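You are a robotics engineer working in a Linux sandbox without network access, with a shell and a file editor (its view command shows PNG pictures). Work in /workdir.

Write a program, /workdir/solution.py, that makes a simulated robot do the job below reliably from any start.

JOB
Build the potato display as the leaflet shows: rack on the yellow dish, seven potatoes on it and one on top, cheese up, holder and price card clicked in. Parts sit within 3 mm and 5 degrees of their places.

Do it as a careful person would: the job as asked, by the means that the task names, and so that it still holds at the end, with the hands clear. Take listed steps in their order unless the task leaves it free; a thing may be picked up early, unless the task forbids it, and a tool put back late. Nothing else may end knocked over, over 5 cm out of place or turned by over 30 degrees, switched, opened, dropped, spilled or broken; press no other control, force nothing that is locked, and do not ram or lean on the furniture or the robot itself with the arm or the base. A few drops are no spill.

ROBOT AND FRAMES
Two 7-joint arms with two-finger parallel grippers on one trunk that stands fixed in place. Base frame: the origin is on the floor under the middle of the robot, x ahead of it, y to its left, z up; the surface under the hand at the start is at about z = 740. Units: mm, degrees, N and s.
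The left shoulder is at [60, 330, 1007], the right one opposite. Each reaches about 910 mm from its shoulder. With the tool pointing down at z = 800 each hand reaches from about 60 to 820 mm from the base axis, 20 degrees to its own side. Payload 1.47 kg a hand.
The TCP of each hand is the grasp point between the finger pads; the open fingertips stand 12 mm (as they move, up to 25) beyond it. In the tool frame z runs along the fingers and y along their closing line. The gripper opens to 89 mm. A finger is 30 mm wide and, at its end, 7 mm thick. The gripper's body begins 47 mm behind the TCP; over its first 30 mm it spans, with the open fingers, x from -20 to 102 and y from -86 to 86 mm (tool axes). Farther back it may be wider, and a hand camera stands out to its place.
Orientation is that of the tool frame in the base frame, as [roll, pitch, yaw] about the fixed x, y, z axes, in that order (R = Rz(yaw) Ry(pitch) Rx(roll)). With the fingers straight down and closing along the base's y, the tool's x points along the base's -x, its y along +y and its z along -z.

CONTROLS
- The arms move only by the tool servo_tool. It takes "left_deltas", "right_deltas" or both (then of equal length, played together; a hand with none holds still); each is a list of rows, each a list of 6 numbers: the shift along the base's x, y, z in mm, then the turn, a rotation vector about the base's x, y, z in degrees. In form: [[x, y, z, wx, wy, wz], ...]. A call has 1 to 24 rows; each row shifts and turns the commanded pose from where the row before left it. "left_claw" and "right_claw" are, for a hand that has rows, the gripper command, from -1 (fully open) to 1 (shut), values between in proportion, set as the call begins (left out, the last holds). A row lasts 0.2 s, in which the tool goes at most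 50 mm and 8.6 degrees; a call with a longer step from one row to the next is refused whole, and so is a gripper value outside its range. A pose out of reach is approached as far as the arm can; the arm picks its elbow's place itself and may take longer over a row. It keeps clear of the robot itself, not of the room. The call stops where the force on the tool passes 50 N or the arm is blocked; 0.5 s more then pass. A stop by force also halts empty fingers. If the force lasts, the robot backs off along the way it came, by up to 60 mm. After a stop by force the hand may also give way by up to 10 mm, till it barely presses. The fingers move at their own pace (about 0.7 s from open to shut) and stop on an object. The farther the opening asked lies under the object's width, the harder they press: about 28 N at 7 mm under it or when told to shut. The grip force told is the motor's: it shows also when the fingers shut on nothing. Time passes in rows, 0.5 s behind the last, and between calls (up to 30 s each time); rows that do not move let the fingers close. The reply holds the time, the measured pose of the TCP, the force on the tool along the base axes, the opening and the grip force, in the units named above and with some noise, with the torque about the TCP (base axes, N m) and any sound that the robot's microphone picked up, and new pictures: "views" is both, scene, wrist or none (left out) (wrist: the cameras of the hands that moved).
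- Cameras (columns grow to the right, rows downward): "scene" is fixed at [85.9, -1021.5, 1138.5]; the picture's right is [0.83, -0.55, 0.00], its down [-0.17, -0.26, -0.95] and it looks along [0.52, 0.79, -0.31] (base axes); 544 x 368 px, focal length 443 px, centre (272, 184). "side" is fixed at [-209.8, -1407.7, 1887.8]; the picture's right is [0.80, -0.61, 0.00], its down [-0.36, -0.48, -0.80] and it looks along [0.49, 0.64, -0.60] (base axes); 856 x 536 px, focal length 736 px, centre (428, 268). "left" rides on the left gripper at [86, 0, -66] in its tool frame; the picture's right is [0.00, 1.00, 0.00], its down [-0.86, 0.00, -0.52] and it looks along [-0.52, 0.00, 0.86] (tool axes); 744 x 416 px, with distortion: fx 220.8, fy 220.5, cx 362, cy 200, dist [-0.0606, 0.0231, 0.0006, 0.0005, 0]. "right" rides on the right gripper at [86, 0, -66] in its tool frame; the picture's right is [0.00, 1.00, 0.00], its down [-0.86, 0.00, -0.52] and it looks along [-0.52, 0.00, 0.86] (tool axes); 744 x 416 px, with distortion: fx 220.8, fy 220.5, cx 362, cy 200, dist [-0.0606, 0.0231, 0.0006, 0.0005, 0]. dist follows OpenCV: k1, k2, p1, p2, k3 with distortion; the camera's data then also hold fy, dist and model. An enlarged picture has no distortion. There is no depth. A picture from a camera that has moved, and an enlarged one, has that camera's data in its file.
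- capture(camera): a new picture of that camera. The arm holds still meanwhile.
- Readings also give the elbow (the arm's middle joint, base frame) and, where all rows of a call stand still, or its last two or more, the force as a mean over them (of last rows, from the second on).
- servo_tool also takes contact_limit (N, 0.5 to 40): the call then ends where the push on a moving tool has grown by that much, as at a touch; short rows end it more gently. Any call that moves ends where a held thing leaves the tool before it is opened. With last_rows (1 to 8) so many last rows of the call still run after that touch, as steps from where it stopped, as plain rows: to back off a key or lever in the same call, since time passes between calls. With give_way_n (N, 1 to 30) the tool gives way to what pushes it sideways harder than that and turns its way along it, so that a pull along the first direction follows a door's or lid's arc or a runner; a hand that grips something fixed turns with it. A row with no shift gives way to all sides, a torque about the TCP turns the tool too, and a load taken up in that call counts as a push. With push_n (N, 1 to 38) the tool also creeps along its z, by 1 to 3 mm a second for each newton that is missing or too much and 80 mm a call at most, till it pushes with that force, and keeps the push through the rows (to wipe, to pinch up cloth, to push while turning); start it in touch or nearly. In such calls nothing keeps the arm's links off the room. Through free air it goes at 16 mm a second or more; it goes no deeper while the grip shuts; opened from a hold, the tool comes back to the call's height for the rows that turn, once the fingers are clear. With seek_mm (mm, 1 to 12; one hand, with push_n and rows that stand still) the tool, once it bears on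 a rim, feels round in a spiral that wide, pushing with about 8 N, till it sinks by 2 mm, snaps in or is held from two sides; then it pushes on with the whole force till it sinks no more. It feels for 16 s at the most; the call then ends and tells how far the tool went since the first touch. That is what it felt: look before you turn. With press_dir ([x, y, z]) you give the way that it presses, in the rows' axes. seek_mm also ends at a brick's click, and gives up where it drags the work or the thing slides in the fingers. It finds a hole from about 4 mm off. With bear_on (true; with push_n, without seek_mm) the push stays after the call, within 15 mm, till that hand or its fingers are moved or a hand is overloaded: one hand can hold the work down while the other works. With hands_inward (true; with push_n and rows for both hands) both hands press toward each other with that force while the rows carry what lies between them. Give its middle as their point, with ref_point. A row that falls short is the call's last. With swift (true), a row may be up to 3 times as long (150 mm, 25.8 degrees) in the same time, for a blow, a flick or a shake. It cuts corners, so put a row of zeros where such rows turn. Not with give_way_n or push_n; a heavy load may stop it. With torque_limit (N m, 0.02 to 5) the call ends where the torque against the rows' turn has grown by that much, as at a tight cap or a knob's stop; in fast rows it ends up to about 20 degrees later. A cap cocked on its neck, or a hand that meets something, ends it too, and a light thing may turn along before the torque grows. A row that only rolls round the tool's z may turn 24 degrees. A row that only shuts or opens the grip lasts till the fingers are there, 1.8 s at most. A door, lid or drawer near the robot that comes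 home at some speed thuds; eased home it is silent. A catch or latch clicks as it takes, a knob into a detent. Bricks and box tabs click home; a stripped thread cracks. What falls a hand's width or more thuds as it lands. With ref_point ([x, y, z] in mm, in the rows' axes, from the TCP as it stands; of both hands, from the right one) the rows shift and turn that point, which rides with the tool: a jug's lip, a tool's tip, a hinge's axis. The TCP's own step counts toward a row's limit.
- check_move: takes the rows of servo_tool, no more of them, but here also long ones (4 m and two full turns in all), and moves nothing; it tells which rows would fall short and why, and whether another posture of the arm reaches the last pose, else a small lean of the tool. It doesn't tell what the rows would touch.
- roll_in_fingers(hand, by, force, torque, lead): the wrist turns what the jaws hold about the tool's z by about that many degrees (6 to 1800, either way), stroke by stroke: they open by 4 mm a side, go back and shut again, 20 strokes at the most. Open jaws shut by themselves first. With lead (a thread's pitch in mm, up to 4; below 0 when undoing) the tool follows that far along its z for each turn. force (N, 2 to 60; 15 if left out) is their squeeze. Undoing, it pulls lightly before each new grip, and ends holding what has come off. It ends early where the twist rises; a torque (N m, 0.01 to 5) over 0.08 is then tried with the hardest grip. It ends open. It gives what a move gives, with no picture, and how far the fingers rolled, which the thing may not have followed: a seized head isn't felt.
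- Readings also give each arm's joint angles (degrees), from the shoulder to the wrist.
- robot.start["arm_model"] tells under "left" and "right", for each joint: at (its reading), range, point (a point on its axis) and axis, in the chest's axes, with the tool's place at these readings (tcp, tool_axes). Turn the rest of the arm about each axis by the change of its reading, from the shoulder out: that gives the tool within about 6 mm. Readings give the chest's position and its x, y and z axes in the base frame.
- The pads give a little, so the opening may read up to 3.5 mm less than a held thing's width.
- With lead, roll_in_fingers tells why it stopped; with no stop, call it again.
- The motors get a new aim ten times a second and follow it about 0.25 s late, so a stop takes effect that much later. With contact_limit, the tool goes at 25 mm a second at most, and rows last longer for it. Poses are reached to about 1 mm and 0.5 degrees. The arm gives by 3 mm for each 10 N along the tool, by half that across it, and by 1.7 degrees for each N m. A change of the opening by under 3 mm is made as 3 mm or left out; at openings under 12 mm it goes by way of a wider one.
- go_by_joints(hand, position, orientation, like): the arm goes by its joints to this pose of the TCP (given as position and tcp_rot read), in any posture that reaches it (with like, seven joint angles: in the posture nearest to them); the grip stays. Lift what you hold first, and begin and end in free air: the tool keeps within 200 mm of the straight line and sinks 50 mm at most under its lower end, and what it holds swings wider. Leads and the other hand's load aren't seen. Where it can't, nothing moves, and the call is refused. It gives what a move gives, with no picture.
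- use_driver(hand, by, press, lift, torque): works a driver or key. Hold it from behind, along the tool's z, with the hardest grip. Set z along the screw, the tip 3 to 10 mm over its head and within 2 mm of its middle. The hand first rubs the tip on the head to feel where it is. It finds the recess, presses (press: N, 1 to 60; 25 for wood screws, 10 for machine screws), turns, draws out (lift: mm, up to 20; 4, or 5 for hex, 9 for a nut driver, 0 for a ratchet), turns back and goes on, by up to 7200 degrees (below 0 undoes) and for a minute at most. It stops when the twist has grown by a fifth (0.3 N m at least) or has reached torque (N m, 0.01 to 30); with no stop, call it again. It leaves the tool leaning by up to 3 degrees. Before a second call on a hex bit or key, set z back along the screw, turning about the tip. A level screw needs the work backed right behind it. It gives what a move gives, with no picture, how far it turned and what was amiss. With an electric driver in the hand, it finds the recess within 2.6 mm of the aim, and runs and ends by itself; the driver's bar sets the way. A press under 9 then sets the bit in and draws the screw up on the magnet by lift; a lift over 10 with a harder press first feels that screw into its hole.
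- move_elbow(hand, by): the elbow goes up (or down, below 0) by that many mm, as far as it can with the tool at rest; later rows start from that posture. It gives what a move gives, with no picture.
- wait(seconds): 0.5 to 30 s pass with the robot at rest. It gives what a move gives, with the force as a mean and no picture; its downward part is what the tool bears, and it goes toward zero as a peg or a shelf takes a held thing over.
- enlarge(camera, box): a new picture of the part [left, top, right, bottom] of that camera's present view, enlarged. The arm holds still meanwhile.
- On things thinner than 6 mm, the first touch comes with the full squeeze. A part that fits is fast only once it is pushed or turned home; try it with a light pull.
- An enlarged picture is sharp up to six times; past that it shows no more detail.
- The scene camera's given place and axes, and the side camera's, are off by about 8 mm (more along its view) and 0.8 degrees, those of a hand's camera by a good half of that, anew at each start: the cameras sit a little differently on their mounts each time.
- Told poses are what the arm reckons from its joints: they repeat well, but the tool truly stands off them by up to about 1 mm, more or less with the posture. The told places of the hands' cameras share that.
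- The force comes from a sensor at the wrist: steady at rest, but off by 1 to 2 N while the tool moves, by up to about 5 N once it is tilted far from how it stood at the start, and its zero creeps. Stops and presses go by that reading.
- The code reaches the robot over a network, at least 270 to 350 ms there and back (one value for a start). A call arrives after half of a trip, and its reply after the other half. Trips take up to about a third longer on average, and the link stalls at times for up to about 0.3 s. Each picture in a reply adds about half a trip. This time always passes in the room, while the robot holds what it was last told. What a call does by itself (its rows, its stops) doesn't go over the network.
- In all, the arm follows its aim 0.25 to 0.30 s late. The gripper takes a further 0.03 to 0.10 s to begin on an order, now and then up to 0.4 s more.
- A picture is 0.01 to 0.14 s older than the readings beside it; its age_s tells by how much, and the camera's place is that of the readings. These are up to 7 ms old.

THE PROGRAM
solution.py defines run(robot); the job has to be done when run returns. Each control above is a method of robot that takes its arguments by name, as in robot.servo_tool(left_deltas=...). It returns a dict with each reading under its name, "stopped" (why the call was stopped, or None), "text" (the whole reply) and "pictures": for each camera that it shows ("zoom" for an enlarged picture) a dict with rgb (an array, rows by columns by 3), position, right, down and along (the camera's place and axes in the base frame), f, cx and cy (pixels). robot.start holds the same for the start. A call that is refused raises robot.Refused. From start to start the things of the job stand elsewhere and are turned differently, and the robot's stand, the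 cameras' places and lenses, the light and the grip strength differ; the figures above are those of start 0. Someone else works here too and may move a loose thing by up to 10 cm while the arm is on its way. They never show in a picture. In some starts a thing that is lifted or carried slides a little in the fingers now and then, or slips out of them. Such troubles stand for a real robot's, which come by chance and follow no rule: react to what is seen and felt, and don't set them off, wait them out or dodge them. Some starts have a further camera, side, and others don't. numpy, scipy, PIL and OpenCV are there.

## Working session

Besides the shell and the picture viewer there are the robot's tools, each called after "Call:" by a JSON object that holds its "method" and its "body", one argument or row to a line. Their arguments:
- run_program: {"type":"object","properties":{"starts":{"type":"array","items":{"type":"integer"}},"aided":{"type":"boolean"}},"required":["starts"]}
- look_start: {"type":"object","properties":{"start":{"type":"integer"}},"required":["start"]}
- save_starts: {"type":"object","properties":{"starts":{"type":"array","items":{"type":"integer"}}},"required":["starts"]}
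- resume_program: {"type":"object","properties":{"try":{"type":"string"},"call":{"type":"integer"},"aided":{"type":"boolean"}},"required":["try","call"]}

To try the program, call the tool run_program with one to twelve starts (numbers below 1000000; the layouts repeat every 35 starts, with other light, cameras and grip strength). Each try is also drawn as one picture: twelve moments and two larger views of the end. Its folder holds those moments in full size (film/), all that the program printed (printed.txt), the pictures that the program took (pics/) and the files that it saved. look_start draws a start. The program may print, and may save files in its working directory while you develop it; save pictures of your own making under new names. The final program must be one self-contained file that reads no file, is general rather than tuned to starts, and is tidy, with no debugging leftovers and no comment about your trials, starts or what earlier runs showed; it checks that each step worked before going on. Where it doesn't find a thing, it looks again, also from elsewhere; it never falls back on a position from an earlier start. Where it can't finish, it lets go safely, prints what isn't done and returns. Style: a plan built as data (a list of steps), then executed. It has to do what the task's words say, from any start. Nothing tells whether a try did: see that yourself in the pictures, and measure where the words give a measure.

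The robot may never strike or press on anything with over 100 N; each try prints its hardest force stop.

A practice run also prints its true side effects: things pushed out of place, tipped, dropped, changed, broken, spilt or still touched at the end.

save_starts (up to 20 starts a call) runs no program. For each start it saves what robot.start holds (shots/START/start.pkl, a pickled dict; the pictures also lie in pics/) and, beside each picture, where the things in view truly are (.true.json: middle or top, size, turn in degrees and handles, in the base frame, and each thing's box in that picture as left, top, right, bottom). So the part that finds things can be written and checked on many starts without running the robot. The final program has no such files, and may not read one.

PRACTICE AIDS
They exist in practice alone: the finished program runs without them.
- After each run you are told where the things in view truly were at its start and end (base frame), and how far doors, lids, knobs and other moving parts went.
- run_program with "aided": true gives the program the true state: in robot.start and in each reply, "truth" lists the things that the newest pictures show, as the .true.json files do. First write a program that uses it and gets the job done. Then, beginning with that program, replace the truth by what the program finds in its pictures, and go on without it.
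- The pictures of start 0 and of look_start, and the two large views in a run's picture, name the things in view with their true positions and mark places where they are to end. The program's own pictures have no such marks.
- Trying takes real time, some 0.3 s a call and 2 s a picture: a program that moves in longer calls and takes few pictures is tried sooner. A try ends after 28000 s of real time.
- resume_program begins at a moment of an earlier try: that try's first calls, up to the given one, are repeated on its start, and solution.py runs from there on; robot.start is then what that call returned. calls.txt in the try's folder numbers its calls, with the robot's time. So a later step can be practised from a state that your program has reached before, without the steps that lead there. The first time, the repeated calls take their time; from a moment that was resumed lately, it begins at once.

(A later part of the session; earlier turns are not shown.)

```bash
cd /workdir/dev; cat p5_hand.py p5_moves.py
```

```text
# ---------------------------------------------------------------- the hands

class Trouble(Exception):
    """Something did not go as it should."""


def need(value, complaint):
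    """Passes a result on, unless it is missing or false."""
    if value is None or (np.ndim(value) == 0 and not value):
        raise Trouble(complaint)
    return value


def tool(point, facing, tilt=0):
    """A tool pose: its camera's side faces that way, and its fingers lean that way from straight down."""
    return frame(turn('z', facing) @ turn('y', -tilt) @ np.diag([1.0, -1.0, -1.0]), point)


def facing_of(pose):
    return np.degrees(np.arctan2(pose[0, 1], -pose[1, 1]))


class Hand:
    """One arm with its gripper, its camera and what it holds."""

    def __init__(self, robot, name):
        self.robot, self.name, self.reply = robot, name, robot.start
        self.aim = self.pose
        model = robot.start['arm_model'][name]
        self.wrist_sense = np.sign(np.dot(model['axis'][6], model['tool_axes'][2]))
        self.shoulder = np.array(SHOULDERS[name], float)
        self.lens = View(robot.start['pictures'][name])
        self.camera = inv(self.pose) @ self.lens.told
        self.mount = np.eye(4)
        self.load = self.source = self.load_width = None

    def read(self, key):
        return self.reply[self.name + '_' + key]

    @property
    def pose(self):
        return frame(Rotation.from_euler('xyz', self.read('tcp_rot'), degrees=True).as_matrix(), self.read('position'))

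    @property
    def holds(self):
        return self.load is not None and self.read('width') > 0.85 * self.load_width - 0.6

    def bearing(self, pose):
        x, y = pose[:2, 3] - self.shoulder[:2]
        return np.degrees(np.arctan2(y, x))

    def stretch(self, pose):
        """How far the wrist joint is from the shoulder at a tool pose."""
        offset = apply(inv(pose), self.shoulder) + (0, 0, WRIST[1])
        return np.hypot(offset[2], norm(offset[:2]) - WRIST[0])

    def easiest(self, poses, ease=EASY_REACH):
        """The first pose that is reached with ease, else the one that stretches the arm least."""
        return min(poses, key=lambda pose: max(ease, self.stretch(pose)))

    def send(self, rows, width=None, **options):
        if width is not None:
            options[self.name + '_claw'] = float(np.clip(1 - 2 * width / OPEN, -1, 1))
        self.reply = self.robot.servo_tool(**{self.name + '_deltas': np.array(rows, float).tolist()}, **options)
        if self.reply['stopped']:
            self.aim = self.pose
        return not self.reply['stopped']

    def path(self, goal, step, spin, pivot):
        """Poses from the present aim to the goal: the pivot goes straight, the wrist the way that its range allows."""
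        swing = wrap(facing_of(goal) - facing_of(self.aim))
        wrist = self.wrist_sense * self.read('joint angles')[6] + wrap(self.bearing(goal) - self.bearing(self.aim))
        if abs(wrist - swing) > 165 and abs(swing) > 20:
            swing = min(swing, swing - np.sign(swing) * 360, key=lambda s: abs(wrist - s))
        axes = self.aim[:3, :3]
        lean = Rotation.from_matrix(turn('z', -swing) @ goal[:3, :3] @ axes.T).as_rotvec(degrees=True)
        start, end = apply(self.aim, pivot), apply(goal, pivot)
        count = int(np.ceil(max(1, norm(end - start) / step, (abs(swing) + norm(lean)) / spin)))
        return [frame(turn('z', swing * part) @ Rotation.from_rotvec(lean * part, degrees=True).as_matrix() @ axes,
                      start + (end - start) * part) @ frame(origin=-np.array(pivot, float))
                for part in np.linspace(0, 1, count + 1)[1:]]

    def follow(self, poses, **options):
        """Goes through poses, a row for each; False where the arm was stopped."""
        rows = [[*(b[:3, 3] - a[:3, 3]), *Rotation.from_matrix(b[:3, :3] @ a[:3, :3].T).as_rotvec(degrees=True)]
                for a, b in zip([self.aim] + poses, poses)]
        if not all(self.send(rows[k:k + 24], **options) for k in range(0, len(rows), 24)):
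            return False
        self.aim = poses[-1]
        return True

    def push(self, goal, step, force, **options):
        """Goes slowly toward a pose; False where it met that much resistance first."""
        return self.follow(self.path(goal, step, 2, (0, 0, 0)), contact_limit=force, **options)

    def go(self, goal, step=40, spin=8, pivot=(0, 0, 0), **options):
        """Goes straight to a pose in free air."""
        for _ in range(3):
            need(self.follow(self.path(goal, step, spin, pivot), **options), f'the {self.name} hand was stopped')
            for _ in range(2):
                if norm(self.pose[:3, 3] - goal[:3, 3]) < 5 and angle_between(self.pose, goal) < 3:
                    return
                self.pause()
            self.aim = self.pose
        raise Trouble(f'the {self.name} hand cannot get to where it should')

    def under(self, pose, height):
        """A pose raised to a height, or as far toward it as the arm reaches."""
        raised = [shifted(pose, z=rise) for rise in np.arange(height - pose[2, 3], 0, -10)]
        return self.easiest(raised + [pose], REACH)

    def rise(self, height, **options):
        if self.aim[2, 3] < height - 2:
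            self.go(self.under(self.aim, height), **options)

    def travel(self, goal, height, **options):
        """Goes up to a height, across, and down to the goal."""
        self.rise(height, step=25)
        self.go(self.under(goal, height), **options)
        if self.aim[2, 3] > goal[2, 3]:
            self.go(goal, step=25)

    def settle(self, goal):
        """Goes to a pose close by and takes out what the arm is off."""
        for _ in range(3):
            self.go(goal, step=10, spin=2)
            self.pause()
            if norm(self.pose[:3, 3] - goal[:3, 3]) < 0.4 and angle_between(self.pose, goal) < 0.25:
                break
            self.aim = self.pose

    def pause(self):
        self.send([[0] * 6])

    def take(self, thing, width, name):
        """Shuts the fingers on a thing of that width."""
        self.send([[0] * 6] * 2, width=max(0, width - 12))
        need(abs(self.read('width') - width) < 1.2 + 0.07 * width, f'the fingers did not close on the {name}')
        self.load, self.source, self.load_width = inv(self.pose) @ thing, thing, self.read('width')

    def let_go(self, width):
        self.send([[0] * 6] * 2, width=width)
        self.load = None

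    def carrying_to(self, pose):
        """The tool pose that puts what is held at a pose."""
        return pose @ inv(self.load)

    def slid(self, shift, pitch):
        """Poses that what is held may have slid to between the pads; each range is a span and a step."""
        return [pose @ self.load for pose in nearby(self.pose, x=shift, z=shift, pitch=pitch)]

    def seen_holding(self, pose, name):
        self.load = inv(self.pose) @ need(pose, f'the {name} is not seen in the fingers')

    def eye_at(self, point, facing, tilt):
        """The tool pose that puts the camera at a point."""
        pose = tool((0, 0, 0), facing, tilt)
        return shifted(pose, *(np.array(point) - (pose @ self.camera)[:3, 3]))

    def eye_on(self, point, distance, facing, tilt):
        """The tool pose from which the camera looks at a point."""
        along = (tool((0, 0, 0), facing, tilt) @ self.camera)[:3, 2]
        return self.eye_at(np.array(point) - distance * along, facing, tilt)

    def eye_over(self, point, height):
        """A tool pose from which the camera sees a point from that far above, clear of the fingers."""
        return self.easiest([self.eye_at(point + (height * np.tan(np.radians(17 - tilt)), 0, height), 0, tilt)
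                             for tilt in (0, 10, 20, 30)])

    def picture(self):
        self.pause()
        return View(self.robot.capture(camera=self.name)['pictures'][self.name], self.mount)

    def close_up(self, point, half):
        """An enlarged picture of what lies within that many millimetres of a point."""
        self.pause()
        camera = self.pose @ self.camera @ self.mount
        corners = np.array(point) + half * np.r_[np.eye(3)[:2], -np.eye(3)[:2]] @ camera[:3, :3].T
        pixels = self.lens.project(corners, camera)
        size = np.array(self.lens.rgb.shape[1::-1])
        low = np.clip(pixels.min(0), 0, size - 60)
        high = np.clip(pixels.max(0), low + 60, size)
        box = [int(value) for value in (*low, *high)]
        return View(self.robot.enlarge(camera=self.name, box=box)['pictures']['zoom'], self.mount)


# ---------------------------------------------------------------- grips and ways of sliding things

RACK_SEAT, HOLDER_SEAT, CARD_SEAT = level(0, 0, 4), level(0, 107.5, 0), level(0, 0, 119)
HOLDER_STAND, CARD_STAND = level(-57.5, 0, -22), level(57.5, 0, -22)
PARKING = {'left': tool((400, 400, 1050), 0, 10), 'right': tool((460, -380, 1050), 0, 10)}


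def tab_grip(rack, tab, side):
    return rack @ tool((tab * RACK_HALF, 0, 26), side * 90)


def potato_grip(potato, facing, tilt):
    """Across the potato, from the one of its two ends that is nearer to a given facing."""
    return tool(apply(upright(potato), POTATO_GRIP), facing + wrap(yaw_of(potato) - facing, 180), tilt)


def stem_grip(holder, tilt):
    return upright(holder) @ tool((0, -8, 86), 90, tilt)


def card_grip(card, tilt):
    return upright(card) @ tool((0, 0, 73), 180, tilt)


def card_seat(rack):
    return rack @ HOLDER_SEAT @ CARD_SEAT


def arc(start, end, stride):
    """Level poses after the start up to the end, every step like the one before, as a pushed thing goes."""
    gap = inv(start) @ end
    count = int(np.ceil(max(1, norm(gap[:2, 3]) / stride, abs(yaw_of(gap)) / 4)))
    spin = yaw_of(gap) / count
    shift = np.linalg.solve(sum(turn('z', spin * k) for k in range(count)), (*gap[:2, 3], 0))
    return [start @ np.linalg.matrix_power(level(*shift, spin), k + 1) for k in range(count)]


def plan_draw(block, dish, edge, in_reach):
    """Where to draw the block to, on an arc that keeps it and a hand behind it clear of the dish and the table's edge."""
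    footprint = outline(loop([(-115, 22, 0), (115, 22, 0), (115, -22, 0), (70, -110, 0), (-70, -110, 0), (-115, -22, 0)]), 25)
    ends = [(x, y, 0) for x in (-115, 115) for y in (-22, 22)]
    edge = min(edge, apply(block, ends)[:, 1].min())
    plans = []
    for slip, spin in itertools.product(np.linspace(-0.3, 0.3, 7), np.linspace(-3.5, 3.5, 15)):
        pose, room = block, 45
        for count in range(45):
            if in_reach(pose):
                plans.append((10 * count + 200 * abs(slip) + abs(spin) * count - 8 * room, pose))
                break
            pose = pose @ level(10 * slip, -10, 0, spin)
            room = min(room, beyond_rim(dish, apply(pose, footprint[:, :3])).min(),
                       apply(pose, ends)[:, 1].min() - edge + 40)
    return min(plans, key=lambda plan: plan[0])[1] if plans else None
```

```bash
cd /workdir/dev; cat p6_job.py p7_plan.py
```

```text
# ---------------------------------------------------------------- the job

class Job:
    """What is known of the table, and for each step of the plan a way to do it and a way to check it."""

    def __init__(self, robot):
        self.left, self.right = Hand(robot, 'left'), Hand(robot, 'right')
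        self.height = 935
        self.dish = self.rack = self.block = self.holder = self.found = None
        self.dish_home = self.block_home = self.block_goal = self.table_edge = None
        self.calibrated, self.begun, self.refuted, self.vacated = set(), set(), [], []
        self.back_row = -np.inf
        self.attempt = 0

    def close_enough(self, pose, place, shift, angle):
        """Whether a part sits on its place; the bounds widen a little with each attempt."""
        slack = 1 + 0.2 * min(self.attempt, 4)
        return pose is not None and apart(pose, place) < shift * slack and angle_between(pose, place) < angle * slack

    def park(self, hand):
        if apart(hand.aim, PARKING[hand.name]) > 5:
            hand.travel(PARKING[hand.name], self.height)

    # ---- looking for things

    def candidates(self, known, spot, farthest):
        """Where a thing was last seen, and then where wide pictures from several viewpoints suggest that it is."""
        if known is not None:
            yield known
        for eye, tilt in VIEWPOINTS:
            self.park(self.left)
            self.right.travel(self.right.eye_at(eye, 0, tilt), self.height)
            yield from [pose for pose in spot(self.right.picture()) if 330 < pose[0, 3] < farthest][:2]

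    def overhead(self, pose, height, half):
        self.park(self.left)
        self.right.travel(self.right.eye_over(pose[:3, 3], height), self.height)
        return self.right.close_up(pose[:3, 3], half)

    def find_dish(self):
        """Measures the dish from above and returns the picture."""
        for guess in self.candidates(self.dish, spot_dish, 820):
            for _ in range(3):
                view = self.overhead(guess, 310, 165)
                dish = see_dish(view, guess)
                if dish is None:
                    break
                if apart(dish, guess) < 12:
                    self.dish = dish
                    return view
                guess = dish
        raise Trouble('the dish is not to be seen')

    def find_rack_on_dish(self):
        view = self.find_dish()
        rack = see_rack(view, nearby(self.dish @ RACK_SEAT, x=(12, 2), y=(12, 2), yaw=(6, 1.5)))
        if rack is not None and rack[2, 3] > RIM_Z - 15:
            self.rack = rack
            return rack
        return None

    def find_rack_on_table(self):
        for guess in self.candidates(None, spot_rack, 820):
            rack = see_lying_rack(self.overhead(guess, 330, 185), guess)
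            if rack is not None:
                self.table_edge = self.table_edge or rack[1, 3] - 140
                return rack
        raise Trouble('the rack is not to be seen')

    def find_block(self):
        """Measures the block from above and returns the picture."""
        for guess in self.candidates(self.block, spot_block, 990):
            self.park(self.left)
            self.right.travel(self.right.eye_over(guess[:3, 3] - (45, 0, 0), 330), self.height)
            view = self.right.close_up(shifted(guess, z=35)[:3, 3], 135)
            block = see_block(view, guess)
            if block is not None:
                self.block = block
                return view
        raise Trouble('the block is not to be seen')

    def potato_near(self, hand, guess, radius=30):
        return see_potato(hand.close_up(guess[:3, 3], radius + 20), any_way_round(guess), radius)[0]

    def loose_potato(self):
        """The potato off the rack that is handiest for the right hand, and the yellow things seen with it."""
        def rank(pose):
            return pose[1, 3] < -100 if self.dish is None else pose[1, 3] < self.dish[1, 3], apart(pose, self.right_shoulder)

        for hand, eye, tilt in [(self.left, eye, 31) for eye in LOOKOUTS] + [(self.right, *v) for v in VIEWPOINTS]:
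            self.park(self.left if hand is self.right else self.right)
            hand.travel(hand.eye_at(eye, 0, tilt), self.height)
            blobs = [pose for pose in spot_potatoes(hand.picture(), POTATO_Z)
                     if 330 < pose[0, 3] < 800 and norm(pose[:2, 3] - eye[:2]) < 400
                     and (self.dish is None or beyond_rim(self.dish, pose[:3, 3]) > 15)]
            for blob in sorted(blobs, key=rank):
                if all(apart(blob, other) > 15 for other in self.refuted):
                    potato = self.potato_near(hand, blob)
                    if potato is not None and potato[2, 3] < POTATO_Z + 30:
                        return potato, blobs
                    self.refuted.append(blob)
            self.refuted = []
        raise Trouble('no loose potato is to be seen')

    @property
    def right_shoulder(self):
        return level(*self.right.shoulder)

    # ---- the cameras

    def camera_known(self, name):
        return name in self.calibrated

    def calibrate(self, name):
        """Finds how a hand's camera sits on its mount by looking at one potato from five sides."""
        potato = self.loose_potato()[0]
        hand, other = (self.left, self.right) if name == 'left' else (self.right, self.left)
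        self.park(other)
        potato, sightings = upright(potato, POTATO_Z), []
        for facing, tilt, distance, side in CALIBRATION_VIEWS:
            pose = hand.eye_on(potato[:3, 3], distance, hand.bearing(potato) / 2 + facing, tilt) @ level(0, side, 0)
            if hand.stretch(pose) < REACH:
                hand.travel(pose, 900 if sightings else self.height)
                view = hand.close_up(potato[:3, 3], 55)
                seen, points, pixels = see_potato(view, any_way_round(potato), 35)
                if seen is not None:
                    potato = upright(seen, POTATO_Z)
                    sightings.append((view, points, pixels))
        need(len(sightings) >= 4, 'the potato was not seen from enough sides')
        mount, _, misfit = solve_mount(sightings, potato)
        need(misfit < 0.3, 'the pictures of the potato disagree')
        hand.mount = mount
        self.calibrated.add(name)

    # ---- the dish and the rack

    def card_tilts(self, rack):
        """The tilts of the hand with which it can bring the card to the holder of a rack."""
        seat = shifted(card_seat(rack), z=22)
        return [tilt for tilt in (25, 35, 45, 55) if self.right.stretch(card_grip(seat, tilt)) <= REACH + 3]

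    def within_reach(self, dish):
        rack = dish @ RACK_SEAT
        hovers = [shifted(potato_grip(rack @ level(*place), 90, 0), z=45) for place in PLACES.values()]
        return bool(self.card_tilts(rack)) and all(self.right.stretch(hover) <= REACH + 8 for hover in hovers)

    def dish_in_reach(self):
        self.find_dish()
        return self.within_reach(self.dish)

    def draw_dish(self):
        """Hooks two fingertips into the dish and draws it toward the robot."""
        hand, dish = self.right, self.dish
        self.dish_home = dish if self.dish_home is None else self.dish_home
        way = next((way for way in range(0, 200, 2) if self.within_reach(dish @ level(0, 3 - way, 0))), None)
        hook = dish @ tool((0, -90, -14), 90)
        hand.travel(shifted(hook, z=45), self.height, width=50)
        need(hand.push(hook, 5, 8), 'the fingers met the dish on their way in')
        need(hand.push(dish @ tool((0, -HOOK_REACH - need(way, 'the dish is too far off'), -14), 90), 5, 25), 'the dish sticks')
        self.dish = dish @ level(0, -way, 0)
        hand.go(self.dish @ tool((0, -90, -14), 90), step=10)
        hand.rise(self.height, width=OPEN)

    def rack_sits(self):
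        self.found = self.find_rack_on_dish() if 'rack' in self.begun else None
        return self.close_enough(self.found, self.dish @ RACK_SEAT, 1.0, 1.0) and self.found[2, 3] < self.dish[2, 3] + 6.5

    def choose_tab(self, rack, seat):
        """The tab and the side to hold the rack by, so that the arm is at ease at both ends of the way."""
        def strain(choice):
            grips = [shifted(tab_grip(pose, *choice), z=40) for pose in (rack, seat)]
            return sum(max(0, self.right.stretch(grip) - 600) * 3 + 0.05 * self.right.stretch(grip)
                       + max(0, abs(wrap(self.right.bearing(grip) - facing_of(grip))) - 130) for grip in grips)

        return sorted(itertools.product((1, -1), (1, -1)), key=strain)[self.attempt // 3 % 2]

    def set_rack(self):
        hand, seat = self.right, self.dish @ RACK_SEAT
        if not hand.holds:
            rack = self.find_rack_on_table() if self.found is None else self.found
            grip = tab_grip(rack, *self.choose_tab(rack, seat))
            hand.travel(shifted(grip, z=40), self.height, width=30)
            again = see_rack(hand.picture(), nearby(rack, x=(4, 2), y=(4, 2)), FLAT, count_cells=False)
            need(again is not None and apart(again, rack) < 3, 'the rack is not where it was')
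            need(hand.push(grip, 5, 8), 'the fingers met the rack on their way down')
            hand.take(rack, 2, 'rack')
            self.begun.add('rack')
        centre = hand.load[:3, 3]
        if apart(hand.source, seat) > 30:
            hand.rise(self.height, step=20)
            hand.go(hand.under(hand.carrying_to(seat), self.height), step=30, spin=7, pivot=centre)
        hand.go(shifted(hand.carrying_to(seat), z=32), step=15, pivot=centre)
        for rise in (12, 3):
            view = hand.picture()
            need(dish_still_at(view, self.dish), 'the dish is not where it was')
            hand.seen_holding(see_rack(view, hand.slid((6, 1.5), (10, 1.25)), count_cells=False), 'rack')
            hand.settle(shifted(hand.carrying_to(seat), z=rise))
        hand.push(shifted(hand.carrying_to(seat), z=-1.5), 1, 6)
        hand.let_go(30)
        hand.rise(self.height, step=20)
        hand.let_go(OPEN)

    # ---- the potatoes

    def place(self, name):
        return upright(self.rack) @ level(*PLACES[name])

    def potato_sits(self, name):
        self.found = None
        if name in self.begun and not self.right.holds:
            need(self.find_rack_on_dish(), 'the rack is not seen on the dish')
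            potato = self.potato_near(self.right, self.place(name))
            if potato is not None and (name != 'top' or potato[2, 3] > self.place(name)[2, 3] - 15):
                self.found = potato
        return self.close_enough(self.found, self.place(name), 1.5, 2.5)

    def grip_for(self, hand, potato):
        facing = hand.bearing(potato)
        if hand is self.right:
            return potato_grip(potato, facing + 180 * (potato[0, 3] > self.back_row and potato[2, 3] < RIM_Z), 0)
        tilts = (20, 30) if potato[0, 3] > self.back_row else (0, 20, 30)
        return hand.easiest([potato_grip(potato, facing, tilt) for tilt in tilts])

    def take_potato(self, hand, potato):
        self.park(self.left if hand is self.right else self.right)
        hand.travel(shifted(self.grip_for(hand, potato), z=45), self.height, width=65)
        seen = need(self.potato_near(hand, potato, 22), 'the potato is not where it was')
        grip = potato_grip(seen, facing_of(hand.aim), 180 - tilt_of(hand.aim))
        hand.settle(shifted(grip, z=25))
        need(hand.push(grip, 5, 8), 'the fingers met something on their way down')
        hand.take(seen, POTATO_WIDTH, 'potato')

    def measure_potato(self, hand):
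        expected = hand.pose @ hand.load
        hand.seen_holding(see_potato(hand.close_up(expected[:3, 3], 38), leaning(expected), 14)[0], 'potato')

    def set_down(self, hand, place):
        hand.settle(shifted(hand.carrying_to(place), z=4))
        hand.push(shifted(hand.carrying_to(place), z=-1.5), 1.5, 3)
        hand.let_go(62)
        hand.go(shifted(hand.aim, z=45), step=15)

    def fetch_potato(self):
        """Takes a loose potato in the right hand; the left one first brings it over where the right does not reach."""
        potato, blobs = self.loose_potato()
        if not self.vacated:
            self.back_row = max(blob[0, 3] for blob in blobs if apart(blob, potato) < 290) - 50
        if self.right.stretch(shifted(self.grip_for(self.right, potato), z=45)) > REACH - 15:
            spots = [spot for spot in self.vacated + [shifted(self.dish, x=-170, y=200)]
                     if all(apart(spot, blob) > 70 for blob in blobs) and beyond_rim(self.dish, spot[:3, 3]) > 60]
            spot = need(spots[0] if spots else None, 'there is no free spot that both hands reach')
            self.take_potato(self.left, potato)
            potato = level(spot[0, 3], spot[1, 3], self.left.source[2, 3], yaw_of(potato) - wrap(yaw_of(potato), 180))
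            self.left.travel(shifted(self.left.carrying_to(potato), z=50), 860, step=30)
            self.measure_potato(self.left)
            self.set_down(self.left, potato)
        self.take_potato(self.right, potato)
        self.vacated.append(self.right.source)

    def set_potato(self, name):
        hand = self.right
        if not hand.holds:
            if self.found is None:
                self.fetch_potato()
            else:
                self.take_potato(hand, self.found)
        self.begun.add(name)
        hand.travel(shifted(hand.carrying_to(self.place(name)), z=45), self.height - 20, step=30)
        rack = see_rack(hand.picture(), nearby(self.rack, x=(4, 2), y=(4, 2)), count_cells=False)
        need(rack is not None and apart(rack, self.rack) < 3 and angle_between(rack, self.rack) < 2, 'the rack is not where it was')
        self.rack = rack
        self.measure_potato(hand)
        self.set_down(hand, self.place(name))

    # ---- the block

    def card_tilt(self, card):
        """The tilt that serves best for taking a card and for setting it in, and how far it stretches the arm to take it."""
        return min((self.right.stretch(shifted(card_grip(card, tilt), z=50)), tilt) for tilt in self.card_tilts(self.rack) or [55])[::-1]

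    def handy(self, block, margin=0):
        holder = shifted(stem_grip(block @ HOLDER_STAND, 30), z=50)
        return max(self.card_tilt(block @ CARD_STAND)[1], self.right.stretch(holder)) <= REACH - margin

    def block_in_reach(self):
        self.found = self.find_block()
        return self.handy(self.block)

    def take_holder(self, view, tilts):
        hand = self.right
        holder = need(see_standing(view, self.block @ HOLDER_STAND, holder_model), 'the holder is not seen in the block')
        grip = hand.easiest([stem_grip(holder, tilt) for tilt in tilts], REACH - 10)
        hand.travel(holder @ level(0, -32, 12) @ inv(holder) @ grip, self.height, width=44)
        guesses = nearby(holder, x=(9, 1.5), y=(9, 1.5))
        view = hand.picture()
        seen = see_outline([(view, holder_model(view, holder, 26))], guesses, lightness, FLAT, least=0.4)
        need(seen is not None and apart(seen, holder) < 6, 'the holder is not where it was')
        need(hand.push(grip, 5, 8), 'the fingers met something on their way to the holder')
        hand.take(holder, 12, 'holder')

    def leave_holder(self):
        hand = self.right
        away = upright(hand.aim @ hand.load)[:3, :3] @ (0, -28, 14)
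        hand.let_go(36)
        hand.go(shifted(hand.aim, *away), step=10)
        hand.rise(self.height, step=25)
        hand.let_go(OPEN)

    def draw_block(self):
        """Draws the block nearer by the holder's stem, in two pulls where the first needs a flat hand."""
        hand, block = self.right, self.block
        self.take_holder(self.found, (30, 45, 60))
        self.block_home = block if self.block_home is None else self.block_home
        goal = plan_draw(self.block_home, self.dish, self.table_edge, lambda pose: self.handy(pose, 12))
        way = arc(block, need(goal, 'there is no room to draw the block nearer'), 8)
        if tilt_of(hand.aim) < 145:
            near = [hand.stretch(stem_grip(pose @ HOLDER_STAND, 30)) < 590 for pose in way] + [True]
            way = way[:near.index(True) + 1]
        grip = inv(block) @ hand.aim
        moved = hand.follow([pose @ grip for pose in way], contact_limit=15)
        self.block = upright(hand.aim @ inv(grip), BLOCK_Z)
        self.leave_holder()
        need(moved, 'the block sticks')

    def shove(self, thing, home, face, height, tilts, width):
        """Pushes a thing away to its home with two fingertips that bear on its near side."""
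        hand = self.right
        poses = [thing @ level(0, -14, 0), thing] + arc(thing, home, 6)
        first, last = (min(tilts, key=lambda tilt: max(REACH - 15, hand.stretch(pose @ tool((0, -face, height), 90, tilt))))
                       for pose in (poses[0], home))
        way = [pose @ tool((0, -face, height), 90, tilt)
               for pose, tilt in zip(poses, np.linspace(first, max(first, last), len(poses)))]
        hand.travel(shifted(way[0], z=45), self.height, width=width)
        need(hand.push(way[0], 5, 6), 'the fingers met something on their way down')
        hand.follow(way[1:], contact_limit=30)
        hand.go(shifted(hand.aim, *home[:3, :3] @ (0, -15, 10)), step=10)
        hand.rise(self.height, width=OPEN)

    def block_back(self):
        if self.block_home is None:
            return True
        self.find_block()
        return apart(self.block, self.block_home) < 25 + 5 * self.attempt and angle_between(self.block, self.block_home) < 20

    def return_block(self):
        self.shove(self.block, self.block_home, 40, -6, (10, 20, 30, 40, 50), OPEN)
        self.block = self.block_home

    def dish_back(self):
        return self.dish_home is None or (self.find_dish() and apart(self.dish, self.dish_home) < 35)

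    def return_dish(self):
        self.shove(self.dish, self.dish_home, DISH_HALF + 16, -6, (30,), 60)
        self.dish = self.dish_home

    # ---- the holder and the card

    def click_in(self, measure, depth, force, name):
        """Lines what is held up over its mouth by the cameras, and pushes it home."""
        hand = self.right
        for attempt in range(4):
            for _ in range(4):
                seat = measure()
                hover = shifted(hand.carrying_to(seat), z=depth + 6)
                lined_up = apart(hand.pose @ hand.load, seat) < 0.6 and angle_between(hand.pose, hover) < 0.8
                hand.settle(hover)
                if lined_up:
                    break
            goal = hand.carrying_to(seat)
            hand.push(shifted(goal, z=-5), 1.5, force)
            if attempt > 0 and hand.pose[2, 3] > goal[2, 3] + 4 and hand.holds:
                hand.send([[0] * 6] * 2, push_n=force, seek_mm=4, press_dir=[0, 0, -1])
                hand.aim = hand.pose
            if 'snap' in hand.reply['text'] or hand.pose[2, 3] < goal[2, 3] + 1:
                return
            need(hand.holds, f'the {name} has left the fingers')
            hand.go(shifted(hand.aim, z=hover[2, 3] + 3 - hand.aim[2, 3]), step=5)
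        raise Trouble(f'the {name} does not click in')

    def holder_seat(self):
        return upright(self.rack) @ HOLDER_SEAT

    def holder_sits(self):
        if 'holder' not in self.begun or self.right.holds:
            return False
        need(self.find_rack_on_dish(), 'the rack is not seen on the dish')
        seat = self.holder_seat()
        view = self.right.close_up(apply(seat, (0, 0, 80)), 70)
        self.holder = see_outline([(view, holder_model(view, seat, 45))], nearby(seat, x=(4, 2), y=(4, 2), z=(12, 3)),
                                  lightness, AXES)
        return self.close_enough(self.holder, seat, 2.5, 4) and self.holder[2, 3] < seat[2, 3] + 3

    def measure_holder(self):
        hand = self.right
        wide = hand.picture()
        rack = see_rack(wide, nearby(self.rack, x=(4, 2), y=(4, 2)), count_cells=False)
        need(rack is not None and apart(rack, self.rack) < 3, 'the rack is not where it was')
        self.rack, expected = rack, hand.pose @ hand.load
        looks = [(view, holder_model(view, expected, 0)) for view in (wide, hand.close_up(expected[:3, 3], 40))]
        hand.seen_holding(see_outline(looks, hand.slid((6, 2), (12, 1)), lightness, AXES, least=0.4), 'holder')
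        return self.holder_seat()

    def set_holder(self):
        hand = self.right
        if not hand.holds:
            need(self.find_rack_on_dish(), 'the rack is not seen on the dish')
            self.take_holder(self.find_block(), (30,))
            hand.go(shifted(hand.aim, z=35), step=8)
        self.begun.add('holder')
        hand.travel(shifted(hand.carrying_to(self.holder_seat()), z=45), 985, step=30)
        self.click_in(self.measure_holder, SOCKET[2], 16, 'holder')
        self.height = 990
        self.leave_holder()

    def watch_sign(self):
        """A picture of the holder's bar and the card from the left hand."""
        bar = apply(self.holder, (0, 0, 150))
        toward = np.degrees(np.arctan2(*(bar - self.left.shoulder)[1::-1]))
        eyes = [self.left.eye_at(bar - turn('z', toward) @ (back, 0, -130), toward + 180, -15) for back in range(280, 520, 20)]
        pose = self.left.easiest(eyes, REACH - 30)
        if apart(self.left.aim, pose) > 10:
            self.left.travel(pose, self.height)
        return self.left.close_up(bar, 75)

    def bar_in(self, view, free):
        bar = holder_model(view, self.holder, 95)
        return need(see_outline([(view, bar)], nearby(self.holder, x=(6, 1.5), z=(6, 1.5)), lightness, free, least=0.4),
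                    'the holder is not where it was')

    def measure_card(self):
        """Measures the card against the bar in one picture, so that what the left arm is off drops out."""
        hand = self.right
        hand.pause()
        view, expected = self.watch_sign(), hand.pose @ hand.load
        bar = self.bar_in(view, ('x', 'z', 'pitch'))
        edges = card_model(view, expected, 0)
        card = see_outline([(view, edges[edges[:, 2] < 55])], hand.slid((8, 2), (12, 1.5)), lightness, ('x', 'z', 'pitch'))
        hand.seen_holding(None if card is None else self.holder @ inv(bar) @ card, 'card')
        return self.holder @ CARD_SEAT

    def card_sits(self):
        if 'card' not in self.begun or self.right.holds:
            return False
        view = self.watch_sign()
        seat = self.bar_in(view, ('x', 'z', 'pitch')) @ CARD_SEAT
        card = see_outline([(view, card_model(view, seat, 14))], nearby(seat, x=(4, 2), z=(12, 2)), lightness, ('x', 'z', 'pitch'))
        self.found = card
        return self.close_enough(card, seat, 2.5, 3) and card[2, 3] < seat[2, 3] + 2

    def set_card(self):
        hand = self.right
        if not hand.holds:
            view = self.find_block()
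            card = need(see_standing(view, self.block @ CARD_STAND, card_model), 'the card is not seen in the block')
            grip = card_grip(card, self.card_tilt(card)[0])
            hand.travel(shifted(grip, z=35), self.height, width=24)
            view = hand.picture()
            block = see_outline([(view, block_model(view, self.block))], nearby(self.block, x=(9, 3), y=(9, 3)), woodiness, FLAT, 3, 0.3)
            need(block is not None and apart(block, self.block) < 5, 'the block is not where it was')
            hand.settle(shifted(grip, z=25))
            need(hand.push(grip, 5, 4), 'the fingers met the card on their way down')
            hand.take(card, 2, 'card')
            hand.go(shifted(hand.aim, z=45), step=8)
        self.begun.add('card')
        above = shifted(self.holder @ CARD_SEAT, z=30)
        if apart(hand.aim @ hand.load, above) > 60:
            hand.go(hand.carrying_to(above @ level(150, 0, 0)), step=30)
        hand.go(hand.carrying_to(above), step=20)
        self.click_in(self.measure_card, BAR[1][2] - CARD_SEAT[2, 3], 10, 'card')
        self.height = 1045
        hand.let_go(30)
        hand.go(shifted(hand.aim, *self.holder[:3, :3] @ (50, -5, 40)), step=15)
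        hand.let_go(OPEN)

    # ---- ending a step

    def hands_clear(self):
        return all(not hand.holds and apart(hand.aim, PARKING[hand.name]) < 5 for hand in (self.left, self.right))

    def clear_hands(self):
        self.recover()
        self.park(self.left)
        self.park(self.right)

    def recover(self, for_good=False):
        """Puts what is held back where it was taken, and raises both hands."""
        for hand in (self.left, self.right):
            hand.pause()
            hand.aim = hand.pose
            if hand.holds:
                source = hand.carrying_to(hand.source)
                hand.travel(shifted(source, z=40), self.height)
                hand.push(shifted(source, z=-1), 3, 5)
                if for_good or hand.pose[2, 3] < source[2, 3] + 5:
                    hand.let_go(hand.load_width + 14)
            elif hand.load is not None or hand.read('width') < 10:
                hand.let_go(hand.read('width') + 20)
            if hand.aim[2, 3] < self.height:
                hand.go(hand.aim @ level(0, 0, -30), step=10)
                hand.rise(self.height)
            if not hand.holds:
                hand.let_go(OPEN)


# ---------------------------------------------------------------- the plan

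Step = collections.namedtuple('Step', 'name check action details tidying', defaults=((), False))

LOWER_PLACES = [name for name in PLACES if name != 'top']
PLAN = [
    *(Step(f'{name} camera calibrated', Job.camera_known, Job.calibrate, (name,)) for name in ('left', 'right')),
    Step('dish within reach', Job.dish_in_reach, Job.draw_dish),
    Step('rack on the dish', Job.rack_sits, Job.set_rack),
    *(Step(f'{name} potato on the rack', Job.potato_sits, Job.set_potato, (name,)) for name in LOWER_PLACES),
    *(Step(f'{name} potato still in place', Job.potato_sits, Job.set_potato, (name,)) for name in LOWER_PLACES[:-1]),
    Step('potato on top', Job.potato_sits, Job.set_potato, ('top',)),
    Step('block within reach', Job.block_in_reach, Job.draw_block),
    Step('holder clicked in', Job.holder_sits, Job.set_holder),
    Step('price card clicked in', Job.card_sits, Job.set_card),
    Step('block back in its place', Job.block_back, Job.return_block, tidying=True),
    Step('dish back in its place', Job.dish_back, Job.return_dish, tidying=True),
    Step('hands clear', Job.hands_clear, Job.clear_hands, tidying=True),
]


def carry_out(job, step, troubles):
    """Acts and checks until a step has worked or its attempts are spent."""
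    for attempt in range(ATTEMPTS + 1):
        job.attempt = max(0, attempt - 1)
        try:
            if step.check(job, *step.details):
                return True
            if attempt < ATTEMPTS:
                step.action(job, *step.details)
        except troubles as trouble:
            print(f'{step.name}: {trouble}')
            with contextlib.suppress(*troubles):
                job.recover()
    with contextlib.suppress(*troubles):
        job.recover(for_good=True)
    return False


def run(robot):
    job, troubles, undone = Job(robot), (Trouble, robot.Refused), []
    for step in PLAN:
        if (undone and not step.tidying) or not carry_out(job, step, troubles):
            undone.append(step.name)
    print('Not done: ' + '; '.join(undone) if undone else 'The potato display is built.')
```

```bash
cd /workdir/dev; cat dbg.py lib.py t6.py
```

```text
# ======== debugging hooks
import json as _json, functools as _ft, traceback as _tb, time as _time
from PIL import Image as _Image
np.set_printoptions(suppress=True, linewidth=200, precision=1)
TAG = ['x']
_count = [0]
TRUTH = {}
_log = open('log.txt', 'w')
def log(*a):
    print(*a, file=_log, flush=True)


class Spy:
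    def __init__(self, robot):
        self.__dict__['r'] = robot
        self.__dict__['hands'] = {}
        self.__dict__['n'] = [0]

    def __getattr__(self, k):
        v = getattr(self.r, k)
        if not callable(v) or k == 'Refused':
            return v

        def call(**kw):
            out = v(**kw)
            self.n[0] += 1
            TRUTH['clock'], TRUTH['n'] = out.get('clock', TRUTH.get('clock')), self.n[0]
            if out.get('truth'):
                TRUTH['last'] = out['truth']
            for name, p in (out.get('pictures') or {}).items():
                cam = kw.get('camera', name)
                _count[0] += 1
                f = '%03d_%s_%s%s' % (_count[0], TAG[-1], cam[0], 'z' if name == 'zoom' else 'w')
                TRUTH['pic'] = f
                _Image.fromarray(p['rgb']).save(f + '.png', compress_level=1)
                d = {a: (b.tolist() if hasattr(b, 'tolist') else b) for a, b in p.items() if a != 'rgb'}
                d['truth'] = out.get('truth')
                for n, h in self.hands.items():
                    d['h_' + n] = dict(tcp=h.read('position'), rot=h.read('tcp_rot'), width=h.read('width'), mount=h.mount.tolist(), load=None if h.load is None else h.load.tolist())
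                d['cam'] = cam
                d['job'] = {a: getattr(JOB[0], a).tolist() for a in ('dish', 'rack', 'block', 'holder') if getattr(JOB[0], a, None) is not None}
                _json.dump(d, open(f + '.json', 'w'))
            if k == 'servo_tool':
                notes = [l for l in out['text'].split('\n') if 'joints allow' not in l and not l.startswith(('left_', 'right_', 'chest', 'clock'))]
                n = 'left' if 'left_deltas' in kw else 'right'
                q = np.round(out[n + '_joint angles']).astype(int).tolist()
                if abs(q[4]) > 110 or q[5] < 6 or abs(q[6]) > 172:
                    if TRUTH.get('q') != q: notes.append('WRIST')
                    TRUTH['q'] = q
                if notes:
                    log('    ! #%d %s %.0fs %s' % (self.n[0], TAG[-1], out['clock'], n[0]), out[n + '_position'], out[n + '_contact_force'], out[n + '_width'], q, ' | '.join(notes)[:170])
            return out
        return call


def true(name, near=None):
    T = [t for t in TRUTH.get('last', []) if t['name'] == name]
    if near is not None:
        T.sort(key=lambda t: norm(np.array(t['centre']) - near[:3] + (0, 0, 20)))
    return T[0] if T else None


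def brief(t):
    return '' if t is None else 'T(%d %d %d yaw %d tilt %d)' % (*t['centre'], t['yaw'], t['tilt'])


def show(P):
    return 'None' if P is None else '(%.1f %.1f %.1f yaw %.1f tilt %.1f)' % (*P[:3, 3], yaw_of(P), tilt_of(P))


def six(M):
    return np.round(np.r_[M[:3, 3], Rotation.from_matrix(M[:3, :3]).as_rotvec(degrees=True)], 1).tolist()


def _tagged(name, f):
    @_ft.wraps(f)
    def g(*a, **k):
        TAG.append(name)
        try:
            return f(*a, **k)
        finally:
            TAG.pop()
    return g


for _n in ('find_dish', 'find_rack_on_table', 'find_block', 'loose_potato', 'take_potato', 'measure_potato', 'take_holder', 'measure_holder', 'measure_card', 'recover', 'click_in'):
    setattr(Job, _n, _tagged(_n.replace('_', ''), getattr(Job, _n)))


def _told(name, thing):
    f = globals()[name]
    def g(*a, **k):
        DEBUG['share'] = -1
        r = f(*a, **k)
        P = r[0] if isinstance(r, tuple) else r
        extra = (0 if r[1] is None else len(r[1])) if isinstance(r, tuple) else '%.2f' % DEBUG['share']
        if name == 'see_outline' and TAG[-1] in ('finddish', 'findblock'): return r
        log('   ', TRUTH.get('pic'), name, show(P), extra, brief(true(thing, None if P is None else P[:3, 3])) if thing else '')
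        return r
    globals()[name] = g


for _n, _t in (('see_potato', 'cheese potato'), ('see_dish', 'square yellow dish'), ('see_rack', 'potato rack'), ('see_block', 'slotted block'), ('see_outline', None)):
    _told(_n, _t)

_sm = solve_mount
def solve_mount(*a):
    r = _sm(*a); log('    mount', six(r[0]), show(r[1]), '%.2f' % r[2]); return r

_sh = Hand.seen_holding
def _seen(self, pose, name):
    before = self.load
    _sh(self, pose, name)
    log('    in hand', name, six(inv(before) @ self.load))
Hand.seen_holding = _seen

_ce = Job.close_enough
def _close(self, pose, place, *a):
    r = _ce(self, pose, place, *a)
    if pose is not None: log('    OFF', TAG[-1], six(inv(place) @ pose), r)
    return r
Job.close_enough = _close

_need = need
def need(value, complaint):
    try:
        return _need(value, complaint)
    except Trouble:
        log('  TROUBLE #%d' % TRUTH.get('n', 0), TAG, complaint)
        raise

JOB = [None]
_init = Job.__init__
def _new(self, robot):
    _init(self, robot); JOB[0] = self; robot.hands.update(left=self.left, right=self.right)
Job.__init__ = _new


def _step(s):
    def act(*a):
        log('ACT', s.name, '#%d %.0fs' % (TRUTH.get('n', 0), TRUTH.get('clock', 0)))
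        return s.action(*a)
    def check(*a):
        r = s.check(*a)
        if r: log('DONE', s.name, '#%d %.0fs' % (TRUTH.get('n', 0), TRUTH.get('clock', 0)))
        return r
    return s._replace(check=_tagged(s.check.__name__.replace('_', ''), check), action=_tagged(s.action.__name__.replace('_', ''), act))
PLAN = [_step(s) for s in PLAN]

_run = run
def run(robot):
    t = _time.time()
    try:
        _run(Spy(robot))
    except Exception:
        log(_tb.format_exc()); raise
    log('real %.0f s' % (_time.time() - t))
import glob as _g, os as _o
for _f in sorted(_g.glob(_o.path.dirname(_o.path.abspath(__file__))+'/p[0-9]*_*.py')): exec(compile(open(_f).read(),_f,'exec'))
from util import load, sheet, truth
from PIL import Image
import time, json, glob, os
np.set_printoptions(suppress=True,linewidth=170,precision=2)
def tr(p,name,near=None):
    T=[t for t in (p.get('truth') or []) if t['name']==name]
    if near is not None: T.sort(key=lambda t:np.hypot(*(np.array(t['centre'][:2])-near[:2])))
    return T[0] if T else None
def tcp_of(p): return frame(Rotation.from_euler('xyz',p['rot'],degrees=True).as_matrix(),p['tcp'])
def draw(view,pts,im=None,col=(0,255,0),k=1):
    if im is None: im=cv2.resize(view.rgb.astype('u1'),None,fx=k,fy=k,interpolation=cv2.INTER_CUBIC)
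    for u,v in (view.project(np.reshape(pts,(-1,3)))+0.5)*k-0.5:
        if -5<u<5000 and -5<v<5000: cv2.circle(im,(int(u*16),int(v*16)),14,col,-1,cv2.LINE_AA,4)
    return im
def lv(f):
    p=load(f); return p,View(p,np.array(p['h_'+p['cam']]['mount']) if 'cam' in p else np.eye(4))
def show(P): return 'None' if P is None else '(%.1f %.1f %.1f yaw %.1f tilt %.1f)' % (*P[:3, 3], yaw_of(P), tilt_of(P))
def brief(t): return None if t is None else (t['centre'], t['yaw'], t['tilt'])
def pics(run,n): return sorted(glob.glob(f'../runs/{run}/*{n}*.json'))
_M={}
def mount9(s):
    """rough mount for run 009 from potato pictures and the truth"""
    if s not in _M:
        S=[]
        for f in pics(f'009_start{s}','pot?_[ad]'):
            p=load(f); v=View(p); T=tcp_of(p); t=tr(p,'cheese potato',T[:3,3])
            if t is None or np.hypot(*(np.array(t['centre'][:2])-T[:2,3]))>8: continue
            c=np.array(t['centre'])+[0,0,21]; P,pts,seen=see_potato(v,any_way_round(level(*c)),30)
            if P is not None: S.append((v,apply(level(*c,t['yaw'])@level(0.6,1.4,0),pts),seen))
        r=least_squares(lambda x:np.r_[np.concatenate([(v.project(X,v.told@twist(x))-u).ravel()/4 for v,X,u in S]),x[3:]*8],np.zeros(6))
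        _M[s]=twist(r.x)
    return _M[s]
def l9(s,n):
    p=load(f'../runs/009_start{s}/{n}'); return p,View(p,mount9(s))
from lib import *
ims=[]
for f in pics('011_start0','setpotato_rw')+pics('011_start0','finddish')[1:]:
    p,v=lv(f); K=np.array(p['job'].get('rack',p['job']['dish']))
    if 'rack' not in p['job']: continue
    K=level(575,-186.2,815.3,-93.2)
    R=see_rack(v,nearby(K,x=(4,2),y=(4,2)),count_cells='finddish' in f); print(f[-25:],show(R),'%.2f'%DEBUG['share'])
    if '050_' in f or '068_' in f or '087' in f or '034' in f: 
        w=wiriness(v,K[:3,3]); vis=RACK[np.isfinite(v.sample(w,apply(K,RACK[None,:,:3]))[0])]
        ims.append(draw(v,apply(K,vis[:,:3])))
sheet(ims,2,'../pics/a.png')
```

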